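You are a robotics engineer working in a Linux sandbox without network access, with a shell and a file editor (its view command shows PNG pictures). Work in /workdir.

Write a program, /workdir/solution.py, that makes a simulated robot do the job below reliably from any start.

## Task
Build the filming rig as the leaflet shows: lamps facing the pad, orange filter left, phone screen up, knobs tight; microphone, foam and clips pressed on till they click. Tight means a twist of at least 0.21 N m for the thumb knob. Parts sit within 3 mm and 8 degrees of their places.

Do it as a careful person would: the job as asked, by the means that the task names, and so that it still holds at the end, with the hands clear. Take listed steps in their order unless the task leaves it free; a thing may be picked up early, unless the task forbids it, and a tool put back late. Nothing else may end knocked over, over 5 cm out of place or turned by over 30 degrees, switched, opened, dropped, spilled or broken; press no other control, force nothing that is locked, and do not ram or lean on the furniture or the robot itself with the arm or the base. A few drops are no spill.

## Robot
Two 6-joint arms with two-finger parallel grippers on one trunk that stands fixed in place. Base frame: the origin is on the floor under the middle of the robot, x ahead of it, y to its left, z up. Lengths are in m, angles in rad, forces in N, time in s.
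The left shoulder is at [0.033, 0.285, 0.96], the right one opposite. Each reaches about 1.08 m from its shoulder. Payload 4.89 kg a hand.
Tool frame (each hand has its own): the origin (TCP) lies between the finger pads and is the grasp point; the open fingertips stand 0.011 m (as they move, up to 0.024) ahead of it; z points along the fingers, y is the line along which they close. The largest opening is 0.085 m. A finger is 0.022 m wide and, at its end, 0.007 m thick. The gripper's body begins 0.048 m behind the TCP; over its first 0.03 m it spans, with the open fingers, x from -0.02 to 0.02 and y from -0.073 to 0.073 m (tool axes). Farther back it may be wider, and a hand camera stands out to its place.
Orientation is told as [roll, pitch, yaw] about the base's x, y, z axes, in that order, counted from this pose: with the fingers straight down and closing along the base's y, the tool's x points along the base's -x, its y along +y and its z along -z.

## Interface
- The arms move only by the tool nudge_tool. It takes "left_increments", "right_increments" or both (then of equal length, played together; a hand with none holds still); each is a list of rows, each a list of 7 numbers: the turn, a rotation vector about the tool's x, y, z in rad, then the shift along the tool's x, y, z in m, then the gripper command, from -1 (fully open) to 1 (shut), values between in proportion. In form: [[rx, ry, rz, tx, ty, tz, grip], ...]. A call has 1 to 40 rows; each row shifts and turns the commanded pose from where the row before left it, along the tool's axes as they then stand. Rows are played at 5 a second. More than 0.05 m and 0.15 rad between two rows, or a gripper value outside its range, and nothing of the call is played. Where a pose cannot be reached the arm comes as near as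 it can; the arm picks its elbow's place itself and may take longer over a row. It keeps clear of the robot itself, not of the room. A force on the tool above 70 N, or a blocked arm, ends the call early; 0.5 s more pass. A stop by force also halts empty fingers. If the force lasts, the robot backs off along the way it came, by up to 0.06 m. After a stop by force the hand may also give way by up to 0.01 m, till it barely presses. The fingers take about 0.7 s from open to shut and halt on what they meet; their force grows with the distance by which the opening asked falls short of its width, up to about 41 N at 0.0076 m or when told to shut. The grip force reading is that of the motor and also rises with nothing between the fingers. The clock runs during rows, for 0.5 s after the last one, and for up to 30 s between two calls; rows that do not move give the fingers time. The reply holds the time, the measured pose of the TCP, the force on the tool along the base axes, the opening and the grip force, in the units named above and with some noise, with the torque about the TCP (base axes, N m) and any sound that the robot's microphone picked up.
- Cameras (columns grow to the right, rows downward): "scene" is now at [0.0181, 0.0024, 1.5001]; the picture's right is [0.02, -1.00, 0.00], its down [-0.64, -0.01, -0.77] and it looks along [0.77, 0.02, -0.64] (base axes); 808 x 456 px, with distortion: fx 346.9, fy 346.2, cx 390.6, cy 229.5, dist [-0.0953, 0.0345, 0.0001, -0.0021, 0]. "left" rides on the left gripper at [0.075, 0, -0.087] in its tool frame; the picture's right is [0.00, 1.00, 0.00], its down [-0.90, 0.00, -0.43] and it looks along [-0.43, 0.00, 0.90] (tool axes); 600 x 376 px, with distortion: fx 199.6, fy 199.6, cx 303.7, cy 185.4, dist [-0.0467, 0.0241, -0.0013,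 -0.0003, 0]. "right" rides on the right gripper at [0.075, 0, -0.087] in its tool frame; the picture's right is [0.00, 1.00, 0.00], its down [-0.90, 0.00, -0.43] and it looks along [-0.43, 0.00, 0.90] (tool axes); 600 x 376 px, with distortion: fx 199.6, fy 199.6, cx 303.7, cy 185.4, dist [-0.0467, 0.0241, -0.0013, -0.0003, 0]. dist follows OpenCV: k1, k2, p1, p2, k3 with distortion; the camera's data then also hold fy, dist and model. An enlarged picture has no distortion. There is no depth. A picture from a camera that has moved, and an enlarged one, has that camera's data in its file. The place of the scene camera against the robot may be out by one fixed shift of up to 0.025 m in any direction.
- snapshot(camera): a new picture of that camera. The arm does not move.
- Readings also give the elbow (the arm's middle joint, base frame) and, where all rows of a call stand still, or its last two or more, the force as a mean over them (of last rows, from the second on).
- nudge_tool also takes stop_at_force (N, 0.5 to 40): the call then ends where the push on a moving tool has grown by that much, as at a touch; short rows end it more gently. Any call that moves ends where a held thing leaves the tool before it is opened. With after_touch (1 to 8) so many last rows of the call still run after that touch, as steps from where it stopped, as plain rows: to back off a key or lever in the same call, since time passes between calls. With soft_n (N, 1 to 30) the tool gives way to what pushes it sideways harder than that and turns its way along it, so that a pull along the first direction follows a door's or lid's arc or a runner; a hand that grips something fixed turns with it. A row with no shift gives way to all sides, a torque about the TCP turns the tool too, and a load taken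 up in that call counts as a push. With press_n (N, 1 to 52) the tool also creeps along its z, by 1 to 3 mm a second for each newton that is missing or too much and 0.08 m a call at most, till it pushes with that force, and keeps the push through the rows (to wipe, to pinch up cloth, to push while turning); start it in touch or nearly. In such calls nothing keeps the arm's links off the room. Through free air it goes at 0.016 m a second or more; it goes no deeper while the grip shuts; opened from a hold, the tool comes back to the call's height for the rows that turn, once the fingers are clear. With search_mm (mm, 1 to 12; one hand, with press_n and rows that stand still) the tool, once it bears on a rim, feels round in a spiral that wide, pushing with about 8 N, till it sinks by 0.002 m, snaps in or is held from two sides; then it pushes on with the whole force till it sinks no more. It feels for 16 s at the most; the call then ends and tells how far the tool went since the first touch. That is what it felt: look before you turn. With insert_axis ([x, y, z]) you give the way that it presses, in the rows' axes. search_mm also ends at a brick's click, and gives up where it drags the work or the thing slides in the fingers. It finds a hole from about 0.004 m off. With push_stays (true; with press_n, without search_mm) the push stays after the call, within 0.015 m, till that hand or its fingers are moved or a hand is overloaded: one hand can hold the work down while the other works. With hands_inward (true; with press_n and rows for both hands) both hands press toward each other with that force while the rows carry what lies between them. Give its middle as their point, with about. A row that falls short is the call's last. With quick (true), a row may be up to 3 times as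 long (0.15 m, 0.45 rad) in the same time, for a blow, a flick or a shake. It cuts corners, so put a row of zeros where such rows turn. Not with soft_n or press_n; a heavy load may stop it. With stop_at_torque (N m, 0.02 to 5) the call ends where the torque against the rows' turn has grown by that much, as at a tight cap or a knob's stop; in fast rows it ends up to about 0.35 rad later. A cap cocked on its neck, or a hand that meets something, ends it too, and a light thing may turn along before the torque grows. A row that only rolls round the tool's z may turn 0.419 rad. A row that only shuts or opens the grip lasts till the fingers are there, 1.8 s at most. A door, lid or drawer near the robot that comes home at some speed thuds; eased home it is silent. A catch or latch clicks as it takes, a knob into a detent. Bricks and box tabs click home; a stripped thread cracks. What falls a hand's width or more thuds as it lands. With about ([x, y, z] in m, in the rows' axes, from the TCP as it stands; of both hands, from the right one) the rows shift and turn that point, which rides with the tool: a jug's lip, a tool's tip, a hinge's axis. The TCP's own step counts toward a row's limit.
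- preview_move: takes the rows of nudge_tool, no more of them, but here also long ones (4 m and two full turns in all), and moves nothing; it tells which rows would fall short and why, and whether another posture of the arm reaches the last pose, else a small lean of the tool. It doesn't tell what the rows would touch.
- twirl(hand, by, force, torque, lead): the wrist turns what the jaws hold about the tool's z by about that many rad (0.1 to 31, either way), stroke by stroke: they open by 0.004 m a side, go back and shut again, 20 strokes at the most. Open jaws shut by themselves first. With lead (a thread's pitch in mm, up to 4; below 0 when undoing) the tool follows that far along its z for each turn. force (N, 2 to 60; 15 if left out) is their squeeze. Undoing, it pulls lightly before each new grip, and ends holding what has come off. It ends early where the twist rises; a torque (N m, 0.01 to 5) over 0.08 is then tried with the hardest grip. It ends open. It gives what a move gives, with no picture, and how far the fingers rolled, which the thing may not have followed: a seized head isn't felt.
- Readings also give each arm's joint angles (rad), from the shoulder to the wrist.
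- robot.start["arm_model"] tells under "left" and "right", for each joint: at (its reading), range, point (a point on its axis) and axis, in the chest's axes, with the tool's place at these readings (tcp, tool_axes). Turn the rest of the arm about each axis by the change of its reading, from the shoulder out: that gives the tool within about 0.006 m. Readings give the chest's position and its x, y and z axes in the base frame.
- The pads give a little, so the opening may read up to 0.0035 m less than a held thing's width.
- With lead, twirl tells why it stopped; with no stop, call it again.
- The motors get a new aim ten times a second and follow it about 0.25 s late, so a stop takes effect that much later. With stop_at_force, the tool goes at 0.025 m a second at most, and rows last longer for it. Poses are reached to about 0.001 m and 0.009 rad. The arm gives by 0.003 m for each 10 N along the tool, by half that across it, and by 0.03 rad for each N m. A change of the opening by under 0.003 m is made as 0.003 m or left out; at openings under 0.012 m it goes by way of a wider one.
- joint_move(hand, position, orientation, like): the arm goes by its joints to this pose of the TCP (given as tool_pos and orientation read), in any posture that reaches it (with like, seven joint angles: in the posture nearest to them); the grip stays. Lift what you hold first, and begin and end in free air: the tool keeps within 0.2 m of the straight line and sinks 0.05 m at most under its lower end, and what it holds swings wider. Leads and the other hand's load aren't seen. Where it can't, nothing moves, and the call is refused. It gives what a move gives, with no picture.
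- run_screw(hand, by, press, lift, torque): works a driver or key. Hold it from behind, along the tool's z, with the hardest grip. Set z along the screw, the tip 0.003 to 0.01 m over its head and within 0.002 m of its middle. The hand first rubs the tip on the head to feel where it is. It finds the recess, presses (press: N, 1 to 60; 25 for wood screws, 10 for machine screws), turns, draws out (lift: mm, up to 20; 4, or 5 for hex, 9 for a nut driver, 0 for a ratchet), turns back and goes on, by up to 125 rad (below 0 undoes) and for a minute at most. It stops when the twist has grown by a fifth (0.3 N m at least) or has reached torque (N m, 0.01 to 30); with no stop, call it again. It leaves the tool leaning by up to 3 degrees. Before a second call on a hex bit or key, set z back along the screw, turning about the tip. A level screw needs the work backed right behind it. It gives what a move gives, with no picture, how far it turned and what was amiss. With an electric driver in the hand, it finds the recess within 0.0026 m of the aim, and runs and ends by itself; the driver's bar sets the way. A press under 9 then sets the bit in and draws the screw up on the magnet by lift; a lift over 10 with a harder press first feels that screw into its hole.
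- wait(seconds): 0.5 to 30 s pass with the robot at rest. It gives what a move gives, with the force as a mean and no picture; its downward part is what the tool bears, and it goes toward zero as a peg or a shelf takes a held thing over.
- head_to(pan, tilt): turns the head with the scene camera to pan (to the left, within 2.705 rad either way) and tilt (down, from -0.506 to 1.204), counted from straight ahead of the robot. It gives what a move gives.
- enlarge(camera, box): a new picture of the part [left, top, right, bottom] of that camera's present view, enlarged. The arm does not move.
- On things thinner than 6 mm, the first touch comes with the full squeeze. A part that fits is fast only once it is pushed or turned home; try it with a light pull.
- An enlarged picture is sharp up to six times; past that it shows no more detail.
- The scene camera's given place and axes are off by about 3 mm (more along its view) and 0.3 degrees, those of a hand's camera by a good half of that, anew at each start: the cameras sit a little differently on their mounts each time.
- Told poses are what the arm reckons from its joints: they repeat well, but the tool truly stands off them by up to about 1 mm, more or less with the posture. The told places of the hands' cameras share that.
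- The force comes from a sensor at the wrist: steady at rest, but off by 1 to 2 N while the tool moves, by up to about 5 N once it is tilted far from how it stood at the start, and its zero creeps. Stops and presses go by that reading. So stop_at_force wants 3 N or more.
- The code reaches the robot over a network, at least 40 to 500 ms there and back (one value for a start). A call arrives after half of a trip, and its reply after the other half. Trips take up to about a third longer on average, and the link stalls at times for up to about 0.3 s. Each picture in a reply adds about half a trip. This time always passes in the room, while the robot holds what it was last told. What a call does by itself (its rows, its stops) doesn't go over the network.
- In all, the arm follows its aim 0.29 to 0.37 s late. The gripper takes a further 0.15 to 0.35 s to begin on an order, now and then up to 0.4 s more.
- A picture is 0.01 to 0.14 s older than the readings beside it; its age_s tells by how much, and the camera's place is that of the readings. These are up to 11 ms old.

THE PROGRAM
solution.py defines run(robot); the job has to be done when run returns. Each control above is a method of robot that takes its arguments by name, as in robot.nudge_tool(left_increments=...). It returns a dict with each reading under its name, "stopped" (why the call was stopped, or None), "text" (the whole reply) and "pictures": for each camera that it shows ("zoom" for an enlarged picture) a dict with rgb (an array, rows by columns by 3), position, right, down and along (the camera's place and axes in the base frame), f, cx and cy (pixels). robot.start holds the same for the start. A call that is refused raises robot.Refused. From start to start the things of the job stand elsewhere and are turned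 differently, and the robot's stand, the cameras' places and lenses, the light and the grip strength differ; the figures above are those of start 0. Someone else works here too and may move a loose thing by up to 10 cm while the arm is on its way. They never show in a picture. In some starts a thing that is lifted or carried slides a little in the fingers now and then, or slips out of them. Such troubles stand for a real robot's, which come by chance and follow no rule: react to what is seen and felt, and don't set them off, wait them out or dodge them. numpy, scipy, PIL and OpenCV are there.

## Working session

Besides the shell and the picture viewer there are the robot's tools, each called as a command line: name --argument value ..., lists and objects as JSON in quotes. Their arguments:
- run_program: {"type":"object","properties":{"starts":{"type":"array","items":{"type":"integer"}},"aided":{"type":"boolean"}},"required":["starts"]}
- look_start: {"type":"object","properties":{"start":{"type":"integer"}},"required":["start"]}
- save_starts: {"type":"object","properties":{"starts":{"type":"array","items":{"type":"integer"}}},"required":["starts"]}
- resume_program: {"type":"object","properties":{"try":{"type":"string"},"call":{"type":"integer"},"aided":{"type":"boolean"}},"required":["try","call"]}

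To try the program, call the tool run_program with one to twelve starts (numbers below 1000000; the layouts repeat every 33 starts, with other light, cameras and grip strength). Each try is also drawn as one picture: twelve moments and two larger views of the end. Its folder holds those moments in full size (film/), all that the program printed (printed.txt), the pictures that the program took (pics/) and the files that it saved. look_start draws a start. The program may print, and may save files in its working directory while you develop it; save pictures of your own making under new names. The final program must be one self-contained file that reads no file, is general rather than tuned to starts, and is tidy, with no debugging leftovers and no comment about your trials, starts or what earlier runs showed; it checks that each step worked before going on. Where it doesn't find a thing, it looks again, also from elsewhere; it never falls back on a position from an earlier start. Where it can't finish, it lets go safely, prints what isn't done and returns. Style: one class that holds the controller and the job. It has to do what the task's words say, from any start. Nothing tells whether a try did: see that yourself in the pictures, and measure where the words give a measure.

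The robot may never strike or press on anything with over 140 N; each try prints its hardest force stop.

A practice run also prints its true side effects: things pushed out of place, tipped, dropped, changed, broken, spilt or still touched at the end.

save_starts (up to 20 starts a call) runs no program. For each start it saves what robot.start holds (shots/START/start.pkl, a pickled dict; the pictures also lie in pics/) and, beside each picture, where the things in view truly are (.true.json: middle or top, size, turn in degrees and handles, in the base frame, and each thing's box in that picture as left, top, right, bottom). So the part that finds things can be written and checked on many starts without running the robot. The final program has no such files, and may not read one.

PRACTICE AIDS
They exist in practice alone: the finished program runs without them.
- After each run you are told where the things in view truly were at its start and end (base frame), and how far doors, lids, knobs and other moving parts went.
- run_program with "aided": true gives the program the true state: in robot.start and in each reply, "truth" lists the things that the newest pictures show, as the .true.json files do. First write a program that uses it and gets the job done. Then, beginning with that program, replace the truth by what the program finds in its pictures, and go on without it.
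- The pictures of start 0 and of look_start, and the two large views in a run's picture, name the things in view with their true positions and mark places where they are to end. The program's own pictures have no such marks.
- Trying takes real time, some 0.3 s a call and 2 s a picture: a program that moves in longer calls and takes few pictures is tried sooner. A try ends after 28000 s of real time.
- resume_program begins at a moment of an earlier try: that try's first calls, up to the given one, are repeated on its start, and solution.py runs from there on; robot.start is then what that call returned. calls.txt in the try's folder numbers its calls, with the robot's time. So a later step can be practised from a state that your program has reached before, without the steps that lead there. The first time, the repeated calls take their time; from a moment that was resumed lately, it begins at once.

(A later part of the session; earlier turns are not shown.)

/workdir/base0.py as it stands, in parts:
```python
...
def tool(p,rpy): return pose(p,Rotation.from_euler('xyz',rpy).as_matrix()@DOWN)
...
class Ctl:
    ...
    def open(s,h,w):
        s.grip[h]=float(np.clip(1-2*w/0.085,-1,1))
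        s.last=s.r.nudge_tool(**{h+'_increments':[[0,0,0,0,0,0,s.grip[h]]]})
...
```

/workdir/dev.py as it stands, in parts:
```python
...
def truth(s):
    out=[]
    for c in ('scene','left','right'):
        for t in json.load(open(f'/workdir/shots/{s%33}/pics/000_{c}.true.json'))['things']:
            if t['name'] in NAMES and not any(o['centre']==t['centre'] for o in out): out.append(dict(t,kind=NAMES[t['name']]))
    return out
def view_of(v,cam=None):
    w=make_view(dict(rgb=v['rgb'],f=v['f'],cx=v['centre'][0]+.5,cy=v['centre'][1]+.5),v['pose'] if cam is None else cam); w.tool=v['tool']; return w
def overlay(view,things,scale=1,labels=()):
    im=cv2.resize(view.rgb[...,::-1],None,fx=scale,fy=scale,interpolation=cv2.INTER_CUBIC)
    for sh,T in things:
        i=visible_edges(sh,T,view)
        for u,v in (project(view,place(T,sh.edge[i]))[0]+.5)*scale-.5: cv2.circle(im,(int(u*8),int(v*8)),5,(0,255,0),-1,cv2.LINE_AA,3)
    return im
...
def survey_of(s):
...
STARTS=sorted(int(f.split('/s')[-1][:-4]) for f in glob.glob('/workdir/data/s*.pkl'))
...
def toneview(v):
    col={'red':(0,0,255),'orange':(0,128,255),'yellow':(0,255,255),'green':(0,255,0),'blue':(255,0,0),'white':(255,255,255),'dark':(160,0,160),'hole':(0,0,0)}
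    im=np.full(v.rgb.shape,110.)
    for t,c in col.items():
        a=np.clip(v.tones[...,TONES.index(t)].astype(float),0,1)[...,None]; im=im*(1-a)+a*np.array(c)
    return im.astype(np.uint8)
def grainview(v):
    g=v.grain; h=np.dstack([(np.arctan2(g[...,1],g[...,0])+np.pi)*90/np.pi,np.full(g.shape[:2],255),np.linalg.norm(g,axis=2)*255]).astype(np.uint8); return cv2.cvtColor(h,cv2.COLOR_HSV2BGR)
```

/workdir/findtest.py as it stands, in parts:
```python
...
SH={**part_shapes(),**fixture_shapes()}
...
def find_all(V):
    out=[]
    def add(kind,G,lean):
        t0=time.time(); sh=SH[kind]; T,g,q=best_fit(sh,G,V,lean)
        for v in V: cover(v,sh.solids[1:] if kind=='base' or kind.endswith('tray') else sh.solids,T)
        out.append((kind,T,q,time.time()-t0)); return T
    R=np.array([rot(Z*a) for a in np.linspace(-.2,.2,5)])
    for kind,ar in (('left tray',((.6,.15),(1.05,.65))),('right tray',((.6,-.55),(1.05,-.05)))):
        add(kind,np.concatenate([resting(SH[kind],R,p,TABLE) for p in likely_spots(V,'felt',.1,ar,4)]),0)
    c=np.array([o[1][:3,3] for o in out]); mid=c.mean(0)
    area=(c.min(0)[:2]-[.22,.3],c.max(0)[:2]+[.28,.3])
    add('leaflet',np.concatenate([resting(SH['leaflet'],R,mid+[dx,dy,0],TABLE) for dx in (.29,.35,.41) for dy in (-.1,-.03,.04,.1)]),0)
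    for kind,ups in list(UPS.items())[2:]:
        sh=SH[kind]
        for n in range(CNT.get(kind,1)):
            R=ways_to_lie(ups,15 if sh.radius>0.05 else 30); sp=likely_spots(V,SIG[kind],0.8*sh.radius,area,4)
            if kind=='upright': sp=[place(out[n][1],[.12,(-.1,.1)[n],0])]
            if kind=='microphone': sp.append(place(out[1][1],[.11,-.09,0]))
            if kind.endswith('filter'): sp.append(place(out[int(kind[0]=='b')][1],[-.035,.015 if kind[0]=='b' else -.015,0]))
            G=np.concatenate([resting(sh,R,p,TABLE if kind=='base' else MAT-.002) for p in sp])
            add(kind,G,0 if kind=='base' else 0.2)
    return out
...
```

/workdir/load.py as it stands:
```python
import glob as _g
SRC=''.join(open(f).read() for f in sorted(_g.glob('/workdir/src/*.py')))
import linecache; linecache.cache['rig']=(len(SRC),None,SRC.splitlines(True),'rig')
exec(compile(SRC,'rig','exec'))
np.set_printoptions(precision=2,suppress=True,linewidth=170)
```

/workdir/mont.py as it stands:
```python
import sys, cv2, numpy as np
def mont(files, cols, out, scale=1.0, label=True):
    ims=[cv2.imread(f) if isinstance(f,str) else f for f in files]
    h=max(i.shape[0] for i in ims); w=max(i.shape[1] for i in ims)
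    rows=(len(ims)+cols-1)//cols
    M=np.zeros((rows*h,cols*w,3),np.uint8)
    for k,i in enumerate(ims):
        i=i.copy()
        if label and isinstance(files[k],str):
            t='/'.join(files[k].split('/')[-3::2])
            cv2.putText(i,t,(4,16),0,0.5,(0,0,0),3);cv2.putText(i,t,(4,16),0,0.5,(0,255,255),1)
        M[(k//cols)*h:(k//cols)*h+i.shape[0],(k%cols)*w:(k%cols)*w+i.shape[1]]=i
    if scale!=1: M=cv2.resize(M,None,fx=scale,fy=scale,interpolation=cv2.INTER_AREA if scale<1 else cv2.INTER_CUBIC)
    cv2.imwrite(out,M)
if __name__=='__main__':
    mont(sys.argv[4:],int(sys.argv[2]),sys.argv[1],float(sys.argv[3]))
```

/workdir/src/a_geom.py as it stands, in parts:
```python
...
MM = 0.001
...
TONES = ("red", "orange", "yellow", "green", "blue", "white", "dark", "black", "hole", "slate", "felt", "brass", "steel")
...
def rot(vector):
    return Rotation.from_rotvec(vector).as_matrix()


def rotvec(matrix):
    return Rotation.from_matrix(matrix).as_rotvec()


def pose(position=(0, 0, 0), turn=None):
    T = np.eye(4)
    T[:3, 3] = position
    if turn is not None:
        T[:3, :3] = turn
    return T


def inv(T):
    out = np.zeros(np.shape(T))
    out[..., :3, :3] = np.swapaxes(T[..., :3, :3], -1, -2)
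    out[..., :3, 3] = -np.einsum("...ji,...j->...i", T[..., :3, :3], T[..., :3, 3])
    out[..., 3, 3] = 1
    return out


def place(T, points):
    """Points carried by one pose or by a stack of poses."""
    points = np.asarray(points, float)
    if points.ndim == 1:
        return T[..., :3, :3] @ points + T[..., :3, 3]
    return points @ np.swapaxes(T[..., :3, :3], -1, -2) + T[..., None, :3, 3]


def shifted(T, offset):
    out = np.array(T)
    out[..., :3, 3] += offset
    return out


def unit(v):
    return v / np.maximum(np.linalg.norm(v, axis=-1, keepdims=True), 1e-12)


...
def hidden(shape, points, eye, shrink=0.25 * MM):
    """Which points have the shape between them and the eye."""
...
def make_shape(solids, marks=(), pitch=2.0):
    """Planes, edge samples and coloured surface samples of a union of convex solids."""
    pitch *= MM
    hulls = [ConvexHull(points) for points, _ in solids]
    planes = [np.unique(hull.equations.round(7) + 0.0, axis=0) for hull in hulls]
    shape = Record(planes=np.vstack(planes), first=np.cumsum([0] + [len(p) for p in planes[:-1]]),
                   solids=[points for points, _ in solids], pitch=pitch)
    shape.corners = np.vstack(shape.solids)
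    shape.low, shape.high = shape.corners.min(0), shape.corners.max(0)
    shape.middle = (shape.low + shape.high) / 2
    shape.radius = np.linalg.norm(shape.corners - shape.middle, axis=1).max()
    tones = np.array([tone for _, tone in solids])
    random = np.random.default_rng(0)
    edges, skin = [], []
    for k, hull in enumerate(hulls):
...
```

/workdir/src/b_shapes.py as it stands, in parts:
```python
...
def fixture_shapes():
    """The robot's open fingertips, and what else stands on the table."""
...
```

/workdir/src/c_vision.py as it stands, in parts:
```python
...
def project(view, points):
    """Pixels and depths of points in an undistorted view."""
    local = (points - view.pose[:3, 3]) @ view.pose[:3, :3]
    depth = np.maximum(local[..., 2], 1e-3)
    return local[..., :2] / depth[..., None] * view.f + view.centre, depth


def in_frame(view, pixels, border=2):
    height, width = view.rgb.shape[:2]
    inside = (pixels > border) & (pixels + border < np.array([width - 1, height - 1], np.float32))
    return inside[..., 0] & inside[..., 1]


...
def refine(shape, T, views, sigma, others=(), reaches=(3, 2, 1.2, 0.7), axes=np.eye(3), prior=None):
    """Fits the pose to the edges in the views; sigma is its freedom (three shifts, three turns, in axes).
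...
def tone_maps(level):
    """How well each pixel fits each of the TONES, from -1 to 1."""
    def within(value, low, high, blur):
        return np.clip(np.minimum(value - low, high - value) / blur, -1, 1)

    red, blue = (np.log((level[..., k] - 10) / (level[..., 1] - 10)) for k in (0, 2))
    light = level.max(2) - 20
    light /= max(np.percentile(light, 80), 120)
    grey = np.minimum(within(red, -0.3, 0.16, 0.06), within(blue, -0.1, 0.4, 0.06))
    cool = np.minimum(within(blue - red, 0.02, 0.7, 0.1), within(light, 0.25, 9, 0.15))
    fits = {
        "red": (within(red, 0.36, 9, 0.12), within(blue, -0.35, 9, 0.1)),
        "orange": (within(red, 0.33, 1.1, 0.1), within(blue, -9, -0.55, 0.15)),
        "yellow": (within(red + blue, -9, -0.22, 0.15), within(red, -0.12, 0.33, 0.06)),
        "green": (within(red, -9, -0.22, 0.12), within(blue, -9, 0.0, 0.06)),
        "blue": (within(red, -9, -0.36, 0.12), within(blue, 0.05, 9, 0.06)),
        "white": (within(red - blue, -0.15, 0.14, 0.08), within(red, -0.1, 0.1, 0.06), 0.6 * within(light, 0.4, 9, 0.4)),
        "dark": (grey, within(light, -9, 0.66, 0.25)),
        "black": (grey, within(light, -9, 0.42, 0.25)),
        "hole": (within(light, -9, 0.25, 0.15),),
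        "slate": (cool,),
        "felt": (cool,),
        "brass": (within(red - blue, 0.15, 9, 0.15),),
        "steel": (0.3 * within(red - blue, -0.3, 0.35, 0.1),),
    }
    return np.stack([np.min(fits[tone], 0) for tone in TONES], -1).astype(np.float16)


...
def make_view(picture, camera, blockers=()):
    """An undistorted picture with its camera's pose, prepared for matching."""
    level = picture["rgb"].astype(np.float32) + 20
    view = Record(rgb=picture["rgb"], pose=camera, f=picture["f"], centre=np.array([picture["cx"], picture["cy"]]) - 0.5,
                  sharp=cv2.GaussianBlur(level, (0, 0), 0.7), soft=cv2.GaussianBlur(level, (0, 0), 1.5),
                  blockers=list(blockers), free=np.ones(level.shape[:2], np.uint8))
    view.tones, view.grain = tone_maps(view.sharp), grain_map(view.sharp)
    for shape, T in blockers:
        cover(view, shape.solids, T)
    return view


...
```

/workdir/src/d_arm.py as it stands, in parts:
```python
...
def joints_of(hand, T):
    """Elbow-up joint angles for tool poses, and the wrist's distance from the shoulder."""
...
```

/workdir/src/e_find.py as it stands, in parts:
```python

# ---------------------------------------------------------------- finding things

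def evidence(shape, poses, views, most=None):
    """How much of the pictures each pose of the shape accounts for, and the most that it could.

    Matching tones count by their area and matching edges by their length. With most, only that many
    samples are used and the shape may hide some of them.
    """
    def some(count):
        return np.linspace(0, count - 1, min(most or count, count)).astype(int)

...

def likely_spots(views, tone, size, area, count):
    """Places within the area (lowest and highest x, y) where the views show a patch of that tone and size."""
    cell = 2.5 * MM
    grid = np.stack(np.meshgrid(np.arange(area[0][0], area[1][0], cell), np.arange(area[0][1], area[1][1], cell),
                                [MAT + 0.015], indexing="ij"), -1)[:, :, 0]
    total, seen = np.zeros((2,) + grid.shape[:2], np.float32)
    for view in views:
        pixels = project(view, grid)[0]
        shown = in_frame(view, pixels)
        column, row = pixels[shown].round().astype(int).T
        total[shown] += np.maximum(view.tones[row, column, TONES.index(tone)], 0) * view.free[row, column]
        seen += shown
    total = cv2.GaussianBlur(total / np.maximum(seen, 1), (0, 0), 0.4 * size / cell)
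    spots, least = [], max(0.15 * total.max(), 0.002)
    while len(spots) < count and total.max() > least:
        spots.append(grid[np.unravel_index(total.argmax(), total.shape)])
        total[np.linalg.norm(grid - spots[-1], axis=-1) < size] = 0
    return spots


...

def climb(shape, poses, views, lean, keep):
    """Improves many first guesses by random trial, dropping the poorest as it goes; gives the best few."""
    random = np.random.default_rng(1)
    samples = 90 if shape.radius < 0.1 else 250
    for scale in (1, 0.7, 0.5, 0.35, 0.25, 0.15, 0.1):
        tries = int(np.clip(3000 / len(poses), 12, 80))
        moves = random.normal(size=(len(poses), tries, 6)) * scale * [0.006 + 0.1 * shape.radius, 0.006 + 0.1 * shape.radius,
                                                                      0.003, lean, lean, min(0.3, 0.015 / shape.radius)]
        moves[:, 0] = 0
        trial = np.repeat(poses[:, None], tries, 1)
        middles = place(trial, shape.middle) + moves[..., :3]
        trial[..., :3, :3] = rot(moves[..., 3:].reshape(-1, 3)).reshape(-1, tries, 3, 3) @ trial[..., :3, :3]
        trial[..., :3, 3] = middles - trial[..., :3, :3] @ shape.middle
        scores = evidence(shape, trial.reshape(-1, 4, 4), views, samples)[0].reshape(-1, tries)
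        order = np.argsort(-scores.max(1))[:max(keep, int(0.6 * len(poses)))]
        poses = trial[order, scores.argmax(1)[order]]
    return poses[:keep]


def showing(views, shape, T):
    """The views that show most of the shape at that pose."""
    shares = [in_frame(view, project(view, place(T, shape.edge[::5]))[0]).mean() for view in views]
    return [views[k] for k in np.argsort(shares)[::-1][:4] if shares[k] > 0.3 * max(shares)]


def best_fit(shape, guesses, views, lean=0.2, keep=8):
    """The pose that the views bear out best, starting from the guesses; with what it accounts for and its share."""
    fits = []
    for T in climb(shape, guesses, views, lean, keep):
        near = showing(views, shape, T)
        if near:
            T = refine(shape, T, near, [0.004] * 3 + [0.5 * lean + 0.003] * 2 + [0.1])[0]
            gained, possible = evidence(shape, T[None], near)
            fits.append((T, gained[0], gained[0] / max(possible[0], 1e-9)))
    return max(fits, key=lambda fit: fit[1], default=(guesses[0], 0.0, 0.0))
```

```bash
cd /workdir && python - <<'E'
from findtest import *
ims=[]
for s in (0,26):
    V=survey_of(s); out=pickle.load(open(f'data/f{s}.pkl','rb')); sh=SH['lamp']
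    for t in [t for t in truth(s) if t['kind']=='lamp']:
        R=rot(Z*np.radians(t['yaw'])); T=pose(np.array(t['centre'])-R@sh.middle,R); vs=showing(V,sh,T)
        T,sup=refine(sh,T,vs,[.004]*3+[.02]*3)
        F=min([o[1] for o in out if o[0]=='lamp'],key=lambda F:np.linalg.norm(F[:3,3]-T[:3,3]))
        print(s,len(vs),sup,[np.array(evidence(sh,np.array([T,F]),vs,m)).ravel()*1e6 for m in (None,90)])
        for v in vs[:2]:
            u,w=project(v,place(T,sh.middle))[0].astype(int); u=np.clip(u,60,540); w=np.clip(w,60,316)
            c=lambda im,k:cv2.resize(im[(w-60)*k:(w+60)*k,(u-60)*k:(u+60)*k],(240,240))
            ims+=[c(overlay(v,[(sh,T)],2),2),c(overlay(v,[(sh,F)],2),2),c(toneview(v),1),c(grainview(v),1)]
mont(ims,8,'tmp/a.png',1)
E
```

```text
0 4 0.7615044328589241 [array([1803.34,    0.  , 3745.48,    0.  ]), array([1887.72,    0.  , 5949.22,    0.  ])]
0 3 0.887946604024232 [array([2176.35, 1333.28, 3721.41, 4139.85]), array([2432.39, 1907.88, 5578.53, 6038.65])]
26 3 0.8995441141002377 [array([2256.54, 1182.14, 4124.97, 4148.83]), array([2280.3 , 1584.74, 6135.66, 6075.4 ])]
26 3 0.698695750520825 [array([1497.27, 1436.67, 4034.66, 4086.21]), array([1752.27, 2180.8 , 6147.36, 6122.15])]
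```

View /workdir/tmp/a.png

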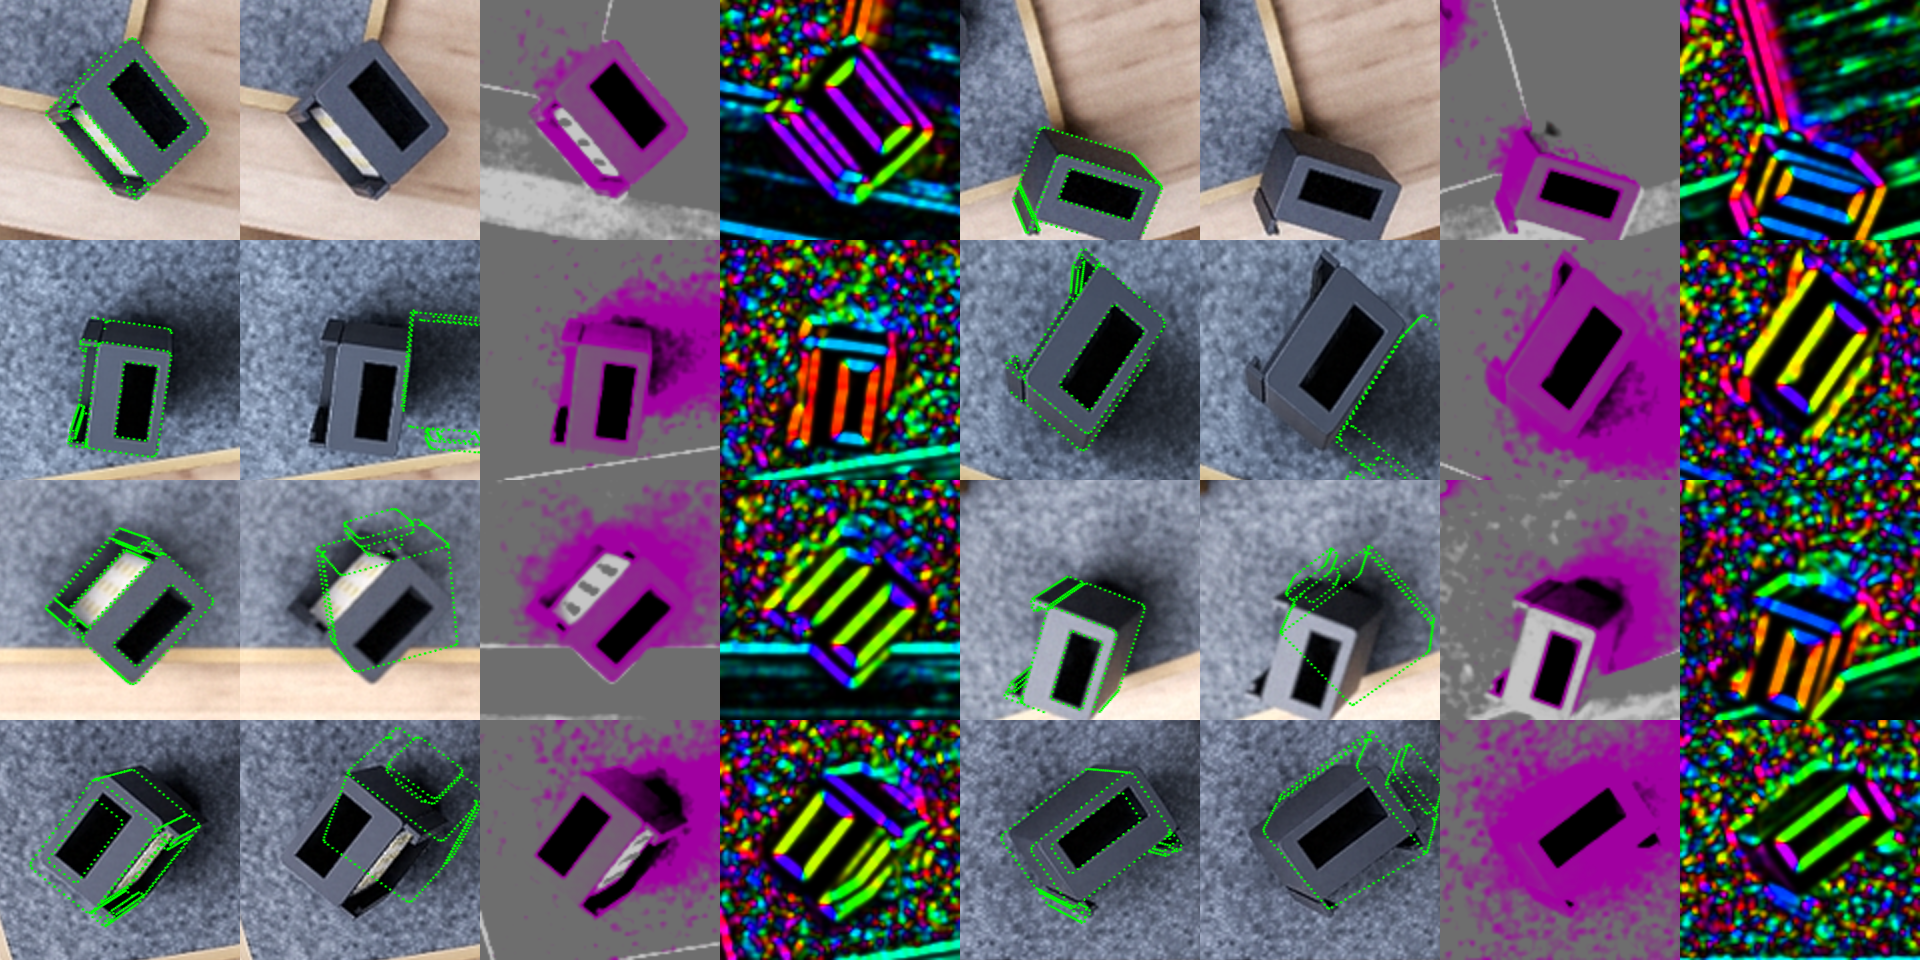

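```bash
cd /workdir && python - <<'E'
from findtest import *
for s in (26,13,4):
    V=survey_of(s); tr=truth(s); d=pickle.load(open(f'data/s{s}.pkl','rb'))
    print(s,[ (inv(V[i].tool)@V[i].pose-d[V[i].hand]['mount'])[:3,3]*1000 for i in (0,9)])
    for t in tr:
        if t['kind'] in('knob','phone','base','blue filter','pad'):
            sh=SH[t['kind']]; R=rot(Z*np.radians(t['yaw'])); T=pose(np.array(t['centre'])-R@sh.middle,R); r=[]
            for i,v in enumerate(V):
                if in_frame(v,project(v,np.array(t['centre']))[0],30):
                    F,sup=refine(sh,T,[v],[.005,.005,1e-5,1e-5,1e-5,.02],reaches=(6,4,3,2,1)); r.append('%d:%s'%(i,((F-T)[:2,3]*1000).round(1)))
            print('  ',t['kind'],*r)
E
```

```text
26 [array([-1.62, -1.43,  3.15]), array([-0.93,  1.7 ,  0.35])]
   base 3:[ 0.5 -3.5] 8:[ 1.  -3.8] 13:[-2.6 -2.1]
   pad 13:[-1.  -1.6] 14:[-1.2 -2.6]
   blue filter 3:[0.3 0. ] 4:[ 2.2 -1.6]
   phone 4:[ 0.5 -2.3] 5:[-0.7 -4. ]
   knob 11:[-1.4 -2.9] 12:[-0.9 -2.1] 14:[-1.7 -2.3]
13 [array([-1.  , -0.09, -1.08]), array([ 0.2 , -1.15, -1.36])]
   base 3:[-0.6  2.4] 4:[0.6 0.9]
   pad 12:[ 1.3 -0.9] 13:[ 0.7 -1.3]
   blue filter 0:[1.2 0.8] 1:[ 0.7 -0.1] 4:[-2.8 -1.2]
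   phone 0:[0.7 0.4] 4:[-1.8 -0.4] 5:[-1.   3.3]
   knob 2:[1.4 1.3] 3:[-0.9  4.5] 9:[ 1.7 -0.1] 12:[ 1.2 -0.8]
4 [array([-2.15, -0.76,  0.92]), array([-2.4 , -0.71, -3.01])]
   base 3:[-0.4  2. ] 12:[-0.2 -1.7]
   pad 11:[ 0. -1.] 12:[ 0.3 -0.8] 13:[ 0.  -0.5] 14:[ 0. -1.]
   blue filter 1:[ 0.7 -1. ] 4:[ 3.3 -0.1]
   phone 0:[-0.  -0.6] 1:[-0.8 -1. ] 4:[-0.2  0.5]
   knob 9:[ 0.7 -0.1] 10:[ 0.6 -0.7] 11:[-0.3 -0.5] 12:[-0.1 -0.3]
```

```bash
cd /workdir && cat > caltest.py <<'E'
from dev import *
from scipy.optimize import least_squares
tips=fixture_shapes()['fingertips']
def shifts(V):
    out=[]
    for i,a in enumerate(V):
        for j in range(i):
            b=V[j]
            if a.hand!=b.hand: continue
            def mid(v): d=v.pose[:3,2]; return v.pose[:3,3]+d*(.74-v.pose[2,3])/d[2]
            c=(mid(a)+mid(b))/2
            for dx in (-.04,0,.04):
              for dy in (-.12,-.06,0,.06,.12):
                g=np.stack(np.meshgrid(np.arange(-32,32)*.0008,np.arange(-32,32)*.0008,[0],indexing='ij'),-1)[:,:,0]+c+[dx,dy,.008]
                P=[project(v,g)[0] for v in (a,b)]
                if not all(in_frame(v,p).all() for v,p in zip((a,b),P)): continue
                I=[cv2.remap(v.sharp,p.astype(np.float32),None,1) for v,p in zip((a,b),P)]
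                if min((x[...,2]>x[...,0]).mean() for x in I)<.98 or I[0][...,1].min()<45: continue
                (sx,sy),r=cv2.phaseCorrelate(I[0][...,1].copy(),I[1][...,1].copy(),cv2.createHanningWindow((64,64),cv2.CV_32F))
                if r>.45: out.append((i,j,project(a,c+[dx,dy,.008])[0],project(b,c+[dx+sy*.0008,dy+sx*.0008,.008])[0]))
    return out
res=[]
for s in STARTS:
    V=survey_of(s); d=pickle.load(open(f'data/s{s}.pkl','rb')); M=shifts(V)
    for h in SIDE:
        v=view_of(d[h]['pics'][0]); T0,_=refine(tips,v.tool,[v],[.003]*3+[.004]*3,reaches=(5,4,3,2,1.2,.7,.4))
        T,_=refine(tips,T0,[v],[.03]*3+[.1]*3,reaches=(.7,.4,.3,.3)); e=np.degrees(rotvec((inv(T)@T0)[:3,:3])); 
        m=[x for x in M if V[x[0]].hand==h]
        def f(q):
            def hit(w,p):
                C=w.tool@pose((0,0,0),rot([q[0],q[1],0]))@inv(w.tool)@w.pose; r=C[:3,:3]@np.r_[(p-w.centre)/w.f,1]; return (C[:3,3]+r*(.748+q[2]-C[2,3])/r[2])[:2]
            return np.r_[np.concatenate([hit(V[i],p)-hit(V[j],p2) for i,j,p,p2 in m])/.0004,q[:2]/.01,q[2]/.003]
        if len(m)>2:
            r=least_squares(f,np.zeros(3),loss='soft_l1'); sd=np.sqrt(np.diag(np.linalg.inv(r.jac.T@r.jac)))
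            print(s,h,len(m),'pads',e,'texture',np.degrees(r.x[:2]),'+-',np.degrees(sd[:2]),'dz %.1f'%(r.x[2]*1000),'rms %.2f'%(np.std(r.fun[:-3])*.4))
E
python caltest.py
```

```text
7 right 12 pads [0.03 0.04 0.05] texture [-0.04  0.03] +- [0.02 0.02] dz -0.4 rms 0.60
10 right 9 pads [-0.   -0.07  0.04] texture [-0.08  0.09] +- [0.02 0.02] dz -0.0 rms 0.32
11 right 9 pads [ 0.06 -0.    0.08] texture [ 0.18 -0.02] +- [0.02 0.03] dz -0.2 rms 1.24
13 right 16 pads [-0.12 -0.02 -0.14] texture [-0.07  0.08] +- [0.03 0.03] dz 0.7 rms 1.88
15 right 4 pads [0.02 0.09 0.  ] texture [0.03 0.07] +- [0.02 0.06] dz 0.0 rms 0.54
19 right 13 pads [0.08 0.05 0.12] texture [0.14 0.  ] +- [0.01 0.02] dz 0.1 rms 0.67
21 right 14 pads [-0.    0.06  0.03] texture [0.05 0.2 ] +- [0.02 0.02] dz 0.2 rms 0.91
23 right 7 pads [-0.03  0.09 -0.04] texture [-0.29  0.02] +- [0.03 0.03] dz -0.1 rms 1.14
29 right 3 pads [-0.01 -0.04  0.01] texture [-0.14  0.21] +- [0.05 0.13] dz -0.1 rms 0.12
```

```bash
cd /workdir && python - <<'E'
src=open('caltest.py').read().split('res=[]')[0]; exec(src)
for s in (13,11):
    V=survey_of(s); M=shifts(V); R={}
    def hit(w,p):
        C=w.pose; r=C[:3,:3]@np.r_[(p-w.centre)/w.f,1]; return (C[:3,3]+r*(.748-C[2,3])/r[2])[:2]
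    for i,j,p,q in M: R.setdefault((i,j),[]).append((hit(V[i],p)-hit(V[j],q))*1000)
    for k in R: print(s,k,*np.round(R[k],1))
    for i in range(9): print(i,joints_of('right',V[i].tool)[0],'f %.0f'%V[i].f,V[i].centre)
E
cat runs/011_start13/calls.txt | head -40 | tr '\n' ';'; cat runs/011_start13/pics/*.json | grep -o '"age_s": [0-9.]*' | tr '\n' ' '
```

```text
13 (3, 1) [-4.3 -2.7] [-0.1  0.3] [0.  0.5] [-4.5 -2.4] [-0.2  0. ]
13 (3, 2) [-3.9  3.1] [ 0.1 -0.2] [-4.3  3.2] [0.2 0.2]
13 (4, 0) [-1.3  2.4] [-1.5  2.5]
13 (4, 1) [-1.2  2.9]
13 (4, 2) [-0.3 -0.2]
13 (4, 3) [0.  0.1] [-0.9  4.7]
13 (7, 6) [-0.4 -0.7]
13 (10, 9) [ 0.5 -0.1]
0 [-0.22  0.47  1.21  1.56  1.54 -0.22] f 500 [299.1 354.9]
1 [0.12 0.56 1.07 1.51 1.59 0.12] f 500 [299.1 354.9]
2 [0.42 0.92 0.45 1.25 1.62 0.42] f 500 [299.1 354.9]
3 [ 0.44  0.81  0.72  1.64  1.52 -2.7 ] f 500 [299.1 354.9]
4 [ 0.23  0.69  0.9   1.6   1.42 -2.92] f 500 [299.1 354.9]
5 [-0.05  0.55  1.15  1.75  1.38 -2.86] f 500 [299.1 354.9]
6 [-0.14  0.88  0.59  1.6   1.55 -2.94] f 500 [299.1 354.9]
7 [ 0.21  0.9   0.61  1.69  1.38 -2.96] f 500 [299.1 354.9]
8 [ 0.35  0.99  0.48  1.76  1.55 -2.78] f 500 [299.1 354.9]
11 (2, 1) [-0.1  0.4]
11 (3, 1) [-1.8 -5.7] [ 0.5 -2. ]
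11 (3, 2) [ 0.1 -0.3] [-2.7 -2.6]
11 (4, 0) [ 0.6 -1.8]
11 (4, 1) [ 0.5 -1.7] [ 0.4 -1.7]
11 (4, 2) [ 0.5 -2.3]
0 [-0.22  0.47  1.21  1.56  1.54 -0.22] f 500 [299.1 354.9]
1 [0.12 0.56 1.08 1.51 1.59 0.12] f 500 [299.1 354.9]
2 [0.42 0.91 0.46 1.27 1.62 0.42] f 500 [299.1 354.9]
3 [ 0.44  0.81  0.71  1.63  1.52 -2.71] f 500 [299.1 354.9]
4 [ 0.22  0.7   0.88  1.58  1.41 -2.93] f 500 [299.1 354.9]
5 [-0.06  0.56  1.13  1.73  1.38 -2.86] f 500 [299.1 354.9]
6 [-0.15  0.91  0.53  1.56  1.54 -2.94] f 500 [299.1 354.9]
7 [ 0.21  0.92  0.57  1.67  1.38 -2.96] f 500 [299.1 354.9]
8 [ 0.35  1.    0.46  1.74  1.55 -2.79] f 500 [299.1 354.9]
1 3.0 s nudge_tool;2 5.4 s nudge_tool;3 6.4 s nudge_tool;4 7.5 s nudge_tool;5 7.6 s enlarge;6 9.6 s nudge_tool;7 10.8 s nudge_tool;8 10.8 s enlarge;9 12.8 s nudge_tool;10 15.8 s nudge_tool;11 18.8 s nudge_tool;12 19.7 s nudge_tool;13 20.9 s nudge_tool;14 20.9 s enlarge;15 22.7 s nudge_tool;16 23.9 s nudge_tool;17 23.9 s enlarge;18 25.8 s nudge_tool;19 28.1 s nudge_tool;20 28.2 s enlarge;21 31.0 s nudge_tool;22 31.1 s enlarge;23 33.9 s nudge_tool;24 34.0 s enlarge;25 41.2 s nudge_tool;26 41.2 s enlarge;27 43.7 s nudge_tool;28 43.7 s enlarge;29 46.4 s nudge_tool;30 46.4 s enlarge;31 48.6 s nudge_tool;32 48.7 s enlarge;33 51.5 s nudge_tool;34 51.6 s enlarge;35 53.8 s nudge_tool;36 53.8 s enlarge;37 61.0 s nudge_tool;38 64.8 s nudge_tool;39 64.9 s enlarge;40 67.3 s nudge_tool;"age_s": 0.029 "age_s": 0.038 "age_s": 0.045 "age_s": 0.031 "age_s": 0.042 "age_s": 0.044 "age_s": 0.022 "age_s": 0.051 "age_s": 0.023 "age_s": 0.048 "age_s": 0.031 "age_s": 0.038 "age_s": 0.021 "age_s": 0.051 "age_s": 0.033 "age_s": 0.02 "age_s": 0.054 "age_s": 0.05 "age_s": 0.054 "age_s": 0.027 "age_s": 0.048 "age_s": 0.044 
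```

```bash
cd /workdir && python - <<'E'
s=open('src/e_find.py').read()
a=s.index("def evidence"); b=s.index("def likely_spots")
s=s[:a]+'''def aspect(shape, sight):
    """Evenly drawn samples of the skin and the edges that show from that side, and what each kind adds up to."""
    if sight not in shape.aspects:
        toward = unit(np.array(sight, float))
        front1, front2 = shape.face1 @ toward, shape.face2 @ toward
        outline = (front1 * front2 < 0) | shape.sharp & (np.maximum(front1, front2) > 0.02)
        lengths = shape.pitch * shape.weight * outline * np.linalg.norm(np.cross(shape.tangent, toward), axis=1)
        areas = (1.5 * shape.pitch) ** 2 * np.maximum(shape.skin_normal @ toward, 0)
        drawn = []
        for points, weights in ((shape.skin, areas), (shape.edge, EDGE_WORTH * lengths)):
            front = np.flatnonzero(weights)
            weights[front[hidden(shape, points[front], shape.middle + toward)]] = 0
            drawn += [np.searchsorted(np.cumsum(weights), (0.3 + 0.618034 * np.arange(250)) % 1 * weights.sum()), weights.sum()]
        shape.aspects[sight] = drawn
    return shape.aspects[sight]


def evidence(shape, poses, views, samples=250):
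    """How much of the pictures each pose of the shape accounts for, and the most that it could.

    Matching tones count by their area and matching edges by their length.
    """
    gained, possible, seen = np.zeros((3, len(poses)))
    middles = place(poses, shape.middle)
    for view in views:
        pixels, depth = project(view, middles)
        near = np.flatnonzero(in_frame(view, pixels, -0.6 * view.f * shape.radius / depth[:, None]))
        local = (inv(view.pose) @ poses[near]).astype(np.float32)
        sights = (6 * unit(inv(local)[:, :3, 3] - shape.middle)).round().astype(int)
        _, first, groups = np.unique(sights @ [1, 16, 256], return_index=True, return_inverse=True)
        for group, sight in enumerate(sights[first]):
            members = groups == group
            skin, area, edge, length = aspect(shape, tuple(sight))
            skin, edge = skin[:samples // 2], edge[:samples]
            turn, count = local[members, :3, :3].transpose(1, 0, 2), len(skin)
            x, y, z = turn @ np.vstack([shape.skin[skin], shape.edge[edge]]).T.astype(np.float32) + local[members, :3, 3].T[..., None]
            x, y = x / np.maximum(z, 0.01), y / np.maximum(z, 0.01)
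            column, row = ((view.f * u + (float(middle) + 0.5)).astype(np.int32) for u, middle in zip((x, y), view.centre))
            height, width = view.free.shape
            shown = (column > 0) & (column < width) & (row > 0) & (row < height)
            cells = (row * width + column) * shown
            free = view.free.take(cells) & shown
            dx, dy, dz = turn @ shape.tangent[edge].T.astype(np.float32)
            dx, dy = dx - x[:, count:] * dz, dy - y[:, count:] * dz
            grain = view.grain.reshape(-1, 2).take(cells[:, count:], 0)
            aligned = (grain[..., 0] * (dx * dx - dy * dy) + grain[..., 1] * 2 * dx * dy) / (dx * dx + dy * dy + 1e-6)
            tones = view.tones.take(cells[:, :count] * len(TONES) + shape.skin_tone[skin])
            gained[near[members]] += (area / 50 * np.mean(tones * free[:, :count], 1)
                                      + length * np.mean((aligned - 0.2) * free[:, count:], 1))
            possible[near[members]] += area * free[:, :count].mean(1) + 0.8 * length * free[:, count:].mean(1)
            seen[near[members]] += shown.mean(1)
    return gained / (seen + 0.3), possible / (seen + 0.3)


'''+s[b:]
s=s.replace("# ---------------------------------------------------------------- finding things\n","# ---------------------------------------------------------------- finding things\n\nEDGE_WORTH = 10 * MM\n\n")
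a=s.index("def climb"); b=s.index("def showing")
s=s[:a]+'''def scatter(shape, poses, steps=5):
    """The poses, each shifted to every point of a level grid."""
    offsets = max(3 * MM, shape.radius / 15) * np.array([(x, y, 0) for x, y in product(range(-steps, steps + 1), repeat=2)
                                                         if x * x + y * y <= steps * (steps + 1)])
    return shifted(np.repeat(poses[:, None], len(offsets), 1), offsets).reshape(-1, 4, 4)


def distinct(shape, poses, scores, count):
    """The best poses, of which no two are alike."""
    marks = place(poses, shape.middle + shape.radius * np.eye(3))
    scores, chosen = scores.copy(), []
    while len(chosen) < count and scores.max() > -np.inf:
        chosen.append(scores.argmax())
        scores[np.abs(marks - marks[chosen[-1]]).max((1, 2)) < 0.3 * shape.radius] = -np.inf
    return poses[chosen]


def climb(shape, poses, views, lean, keep):
    """Picks the best of many guesses and improves them by random trial; gives the best few."""
    random = np.random.default_rng(1)
    scores = np.concatenate([evidence(shape, part, views, 40)[0] for part in np.array_split(poses, len(poses) // 20000 + 1)])
    best = np.argsort(-scores)[:3000]
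    poses = distinct(shape, poses[best], scores[best], 80)
    stride = max(2.5 * MM, shape.radius / 20)
    for scale, count in ((1, 50), (1, 30), (0.7, 20), (0.5, 15), (0.35, keep), (0.2, keep)):
        tries = 2400 // max(len(poses), 20)
        moves = random.normal(size=(len(poses), tries, 6)) * scale * [stride, stride, 3 * MM, lean, lean, stride / shape.radius]
        moves[:, 0] = 0
        trial = np.repeat(poses[:, None], tries, 1)
        middles = place(trial, shape.middle) + moves[..., :3]
        trial[..., :3, :3] = rot(moves[..., 3:].reshape(-1, 3)).reshape(-1, tries, 3, 3) @ trial[..., :3, :3]
        trial[..., :3, 3] = middles - trial[..., :3, :3] @ shape.middle
        scores = evidence(shape, trial.reshape(-1, 4, 4), views, 90)[0].reshape(-1, tries)
        poses = distinct(shape, trial[np.arange(len(poses)), scores.argmax(1)], scores.max(1), count)
    return poses


'''+s[b:]
s=s.replace("lean=0.2, keep=8","lean=0.1, keep=6")
open('src/e_find.py','w').write(s)
s=open('src/a_geom.py').read()
s=s.replace("pitch=pitch)","pitch=pitch, aspects={})")
open('src/a_geom.py','w').write(s)
s=open('src/c_vision.py').read()
s=s.replace('''    return np.stack([np.min(fits[tone], 0) for tone in TONES], -1).astype(np.float16)''','''    return (50 * np.stack([np.min(fits[tone], 0) for tone in TONES], -1)).astype(np.int8)''')
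s=s.replace('''"dark": (grey, within(light, -9, 0.66, 0.25)),''','''"dark": (grey, np.maximum(within(light, -9, 0.7, 0.3), -0.3), smooth),''')
s=s.replace('''"hole": (within(light, -9, 0.25, 0.15),),''','''"hole": (2 * within(light, -9, 0.2, 0.12),),''')
s=s.replace('''    fits = {''','''    ripple = cv2.blur(np.abs(level[..., 1] / cv2.GaussianBlur(level[..., 1], (0, 0), 2) - 1), (5, 5))
    smooth = np.maximum(within(cv2.erode(ripple, np.ones((7, 7))), -9, 0.012, 0.005), -0.5)
    fits = {''').replace("How well each pixel fits each of the TONES, from -1 to 1.","How well each pixel fits each of the TONES: 50 for a good fit, -50 for none.")
s=s.replace('free=np.ones(level.shape[:2], np.uint8)','free=np.ones(level.shape[:2], np.uint8)').replace('f=picture["f"], centre','f=float(picture["f"]), centre')
open('src/c_vision.py','w').write(s)
s=open('src/e_find.py').read()
s=s.replace("np.maximum(view.tones[row, column, TONES.index(tone)], 0) * view.free","np.maximum(view.tones[row, column, TONES.index(tone)], 0) / 50 * view.free")
open('src/e_find.py','w').write(s)
s=open('dev.py').read()
s=s.replace("TONES.index(t)].astype(float),0,1)","TONES.index(t)]/50,0,1)")
open('dev.py','w').write(s)
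s=open('findtest.py').read()
s=s.replace("best_fit(sh,G,V,lean)","best_fit(sh,scatter(sh,G),V,lean)").replace("else 0.2)","else 0.1)").replace("15 if sh.radius>0.05 else 30","10 if sh.radius>0.05 else 15")
open('findtest.py','w').write(s)
E
export OMP_NUM_THREADS=1 OPENBLAS_NUM_THREADS=1; (python findtest.py 0 19 & python findtest.py 7 26; wait)
python - <<'E'
from dev import *
V=survey_of(19); W=survey_of(7); U=survey_of(26); ims=[]
for v in (V[3],W[9],U[4],U[11]): ims+=[v.rgb[...,::-1].copy(),toneview(v)]
mont(ims,4,'tmp/a.png',.7)
E
```

```text
7 t=22 left  0.53, right 0.65, leafl 0.39, base 0.85, bridg 0.80, phone 0.69 [!! e6 tilt 8/0 dy 0], pad 0.62, uprig 0.50, uprig 0.48, micro 0.60, orang 0.46, blue  0.43, clip 0.89, clip 0.73, foam 0.76 [!! e10 tilt 180/0 dy 0], batte 0.65, batte 0.52, lamp 0.50, lamp 0.31 [!! e365 tilt 74/90 dy -117], knob 0.20, knob 0.65
0 t=26 left  0.54, right 0.68, leafl 0.27, base 0.81, bridg 0.75 [!! e5 tilt 177/0 dy 0], phone 0.80, pad 0.22 [!! e5 tilt 7/0 dy 11], uprig 0.20 [!! e31 tilt 23/0 dy 0], uprig 0.55, micro 0.67, orang 0.64, blue  0.52 [!! e6 tilt 7/0 dy 0], clip 0.85, clip 0.69 [!! e3 tilt 163/148 dy 0], foam 0.78 [!! e10 tilt 179/0 dy 0], batte 0.69, batte 0.67, lamp 0.43 [!! e370 tilt 82/0 dy 27], lamp 0.32 [!! e401 tilt 103/0 dy -96], knob 0.69, knob 0.55
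26 t=17 left  0.60, right 0.68, leafl 0.08, base 0.78, bridg 0.79, phone 0.76 [!! e6 tilt 7/0 dy -0], pad 0.11 [!! e21 tilt 3/0 dy -0], uprig 0.41, uprig 0.53, micro 0.64, orang 0.31 [!! e3 tilt 12/0 dy 0], blue  0.61, clip 0.84, clip 0.80, foam 0.93, batte 0.66, batte 0.68, lamp 0.39 [!! e251 tilt 86/0 dy 31], lamp 0.24 [!! e270 tilt 98/0 dy 144], knob 0.64, knob 0.58
19 t=15 left  0.63, right 0.70, leafl 0.31, base 0.87, bridg 0.75, phone 0.73, pad 0.51, uprig 0.50, uprig 0.55, micro 0.58, orang 0.50, blue  0.47, clip 0.86, clip 0.86, foam 0.67 [!! e10 tilt 175/0 dy 0], batte 0.71, batte 0.65, lamp 0.42, lamp 0.36 [!! e257 tilt 103/0 dy -172], knob 0.66, knob 0.68
```

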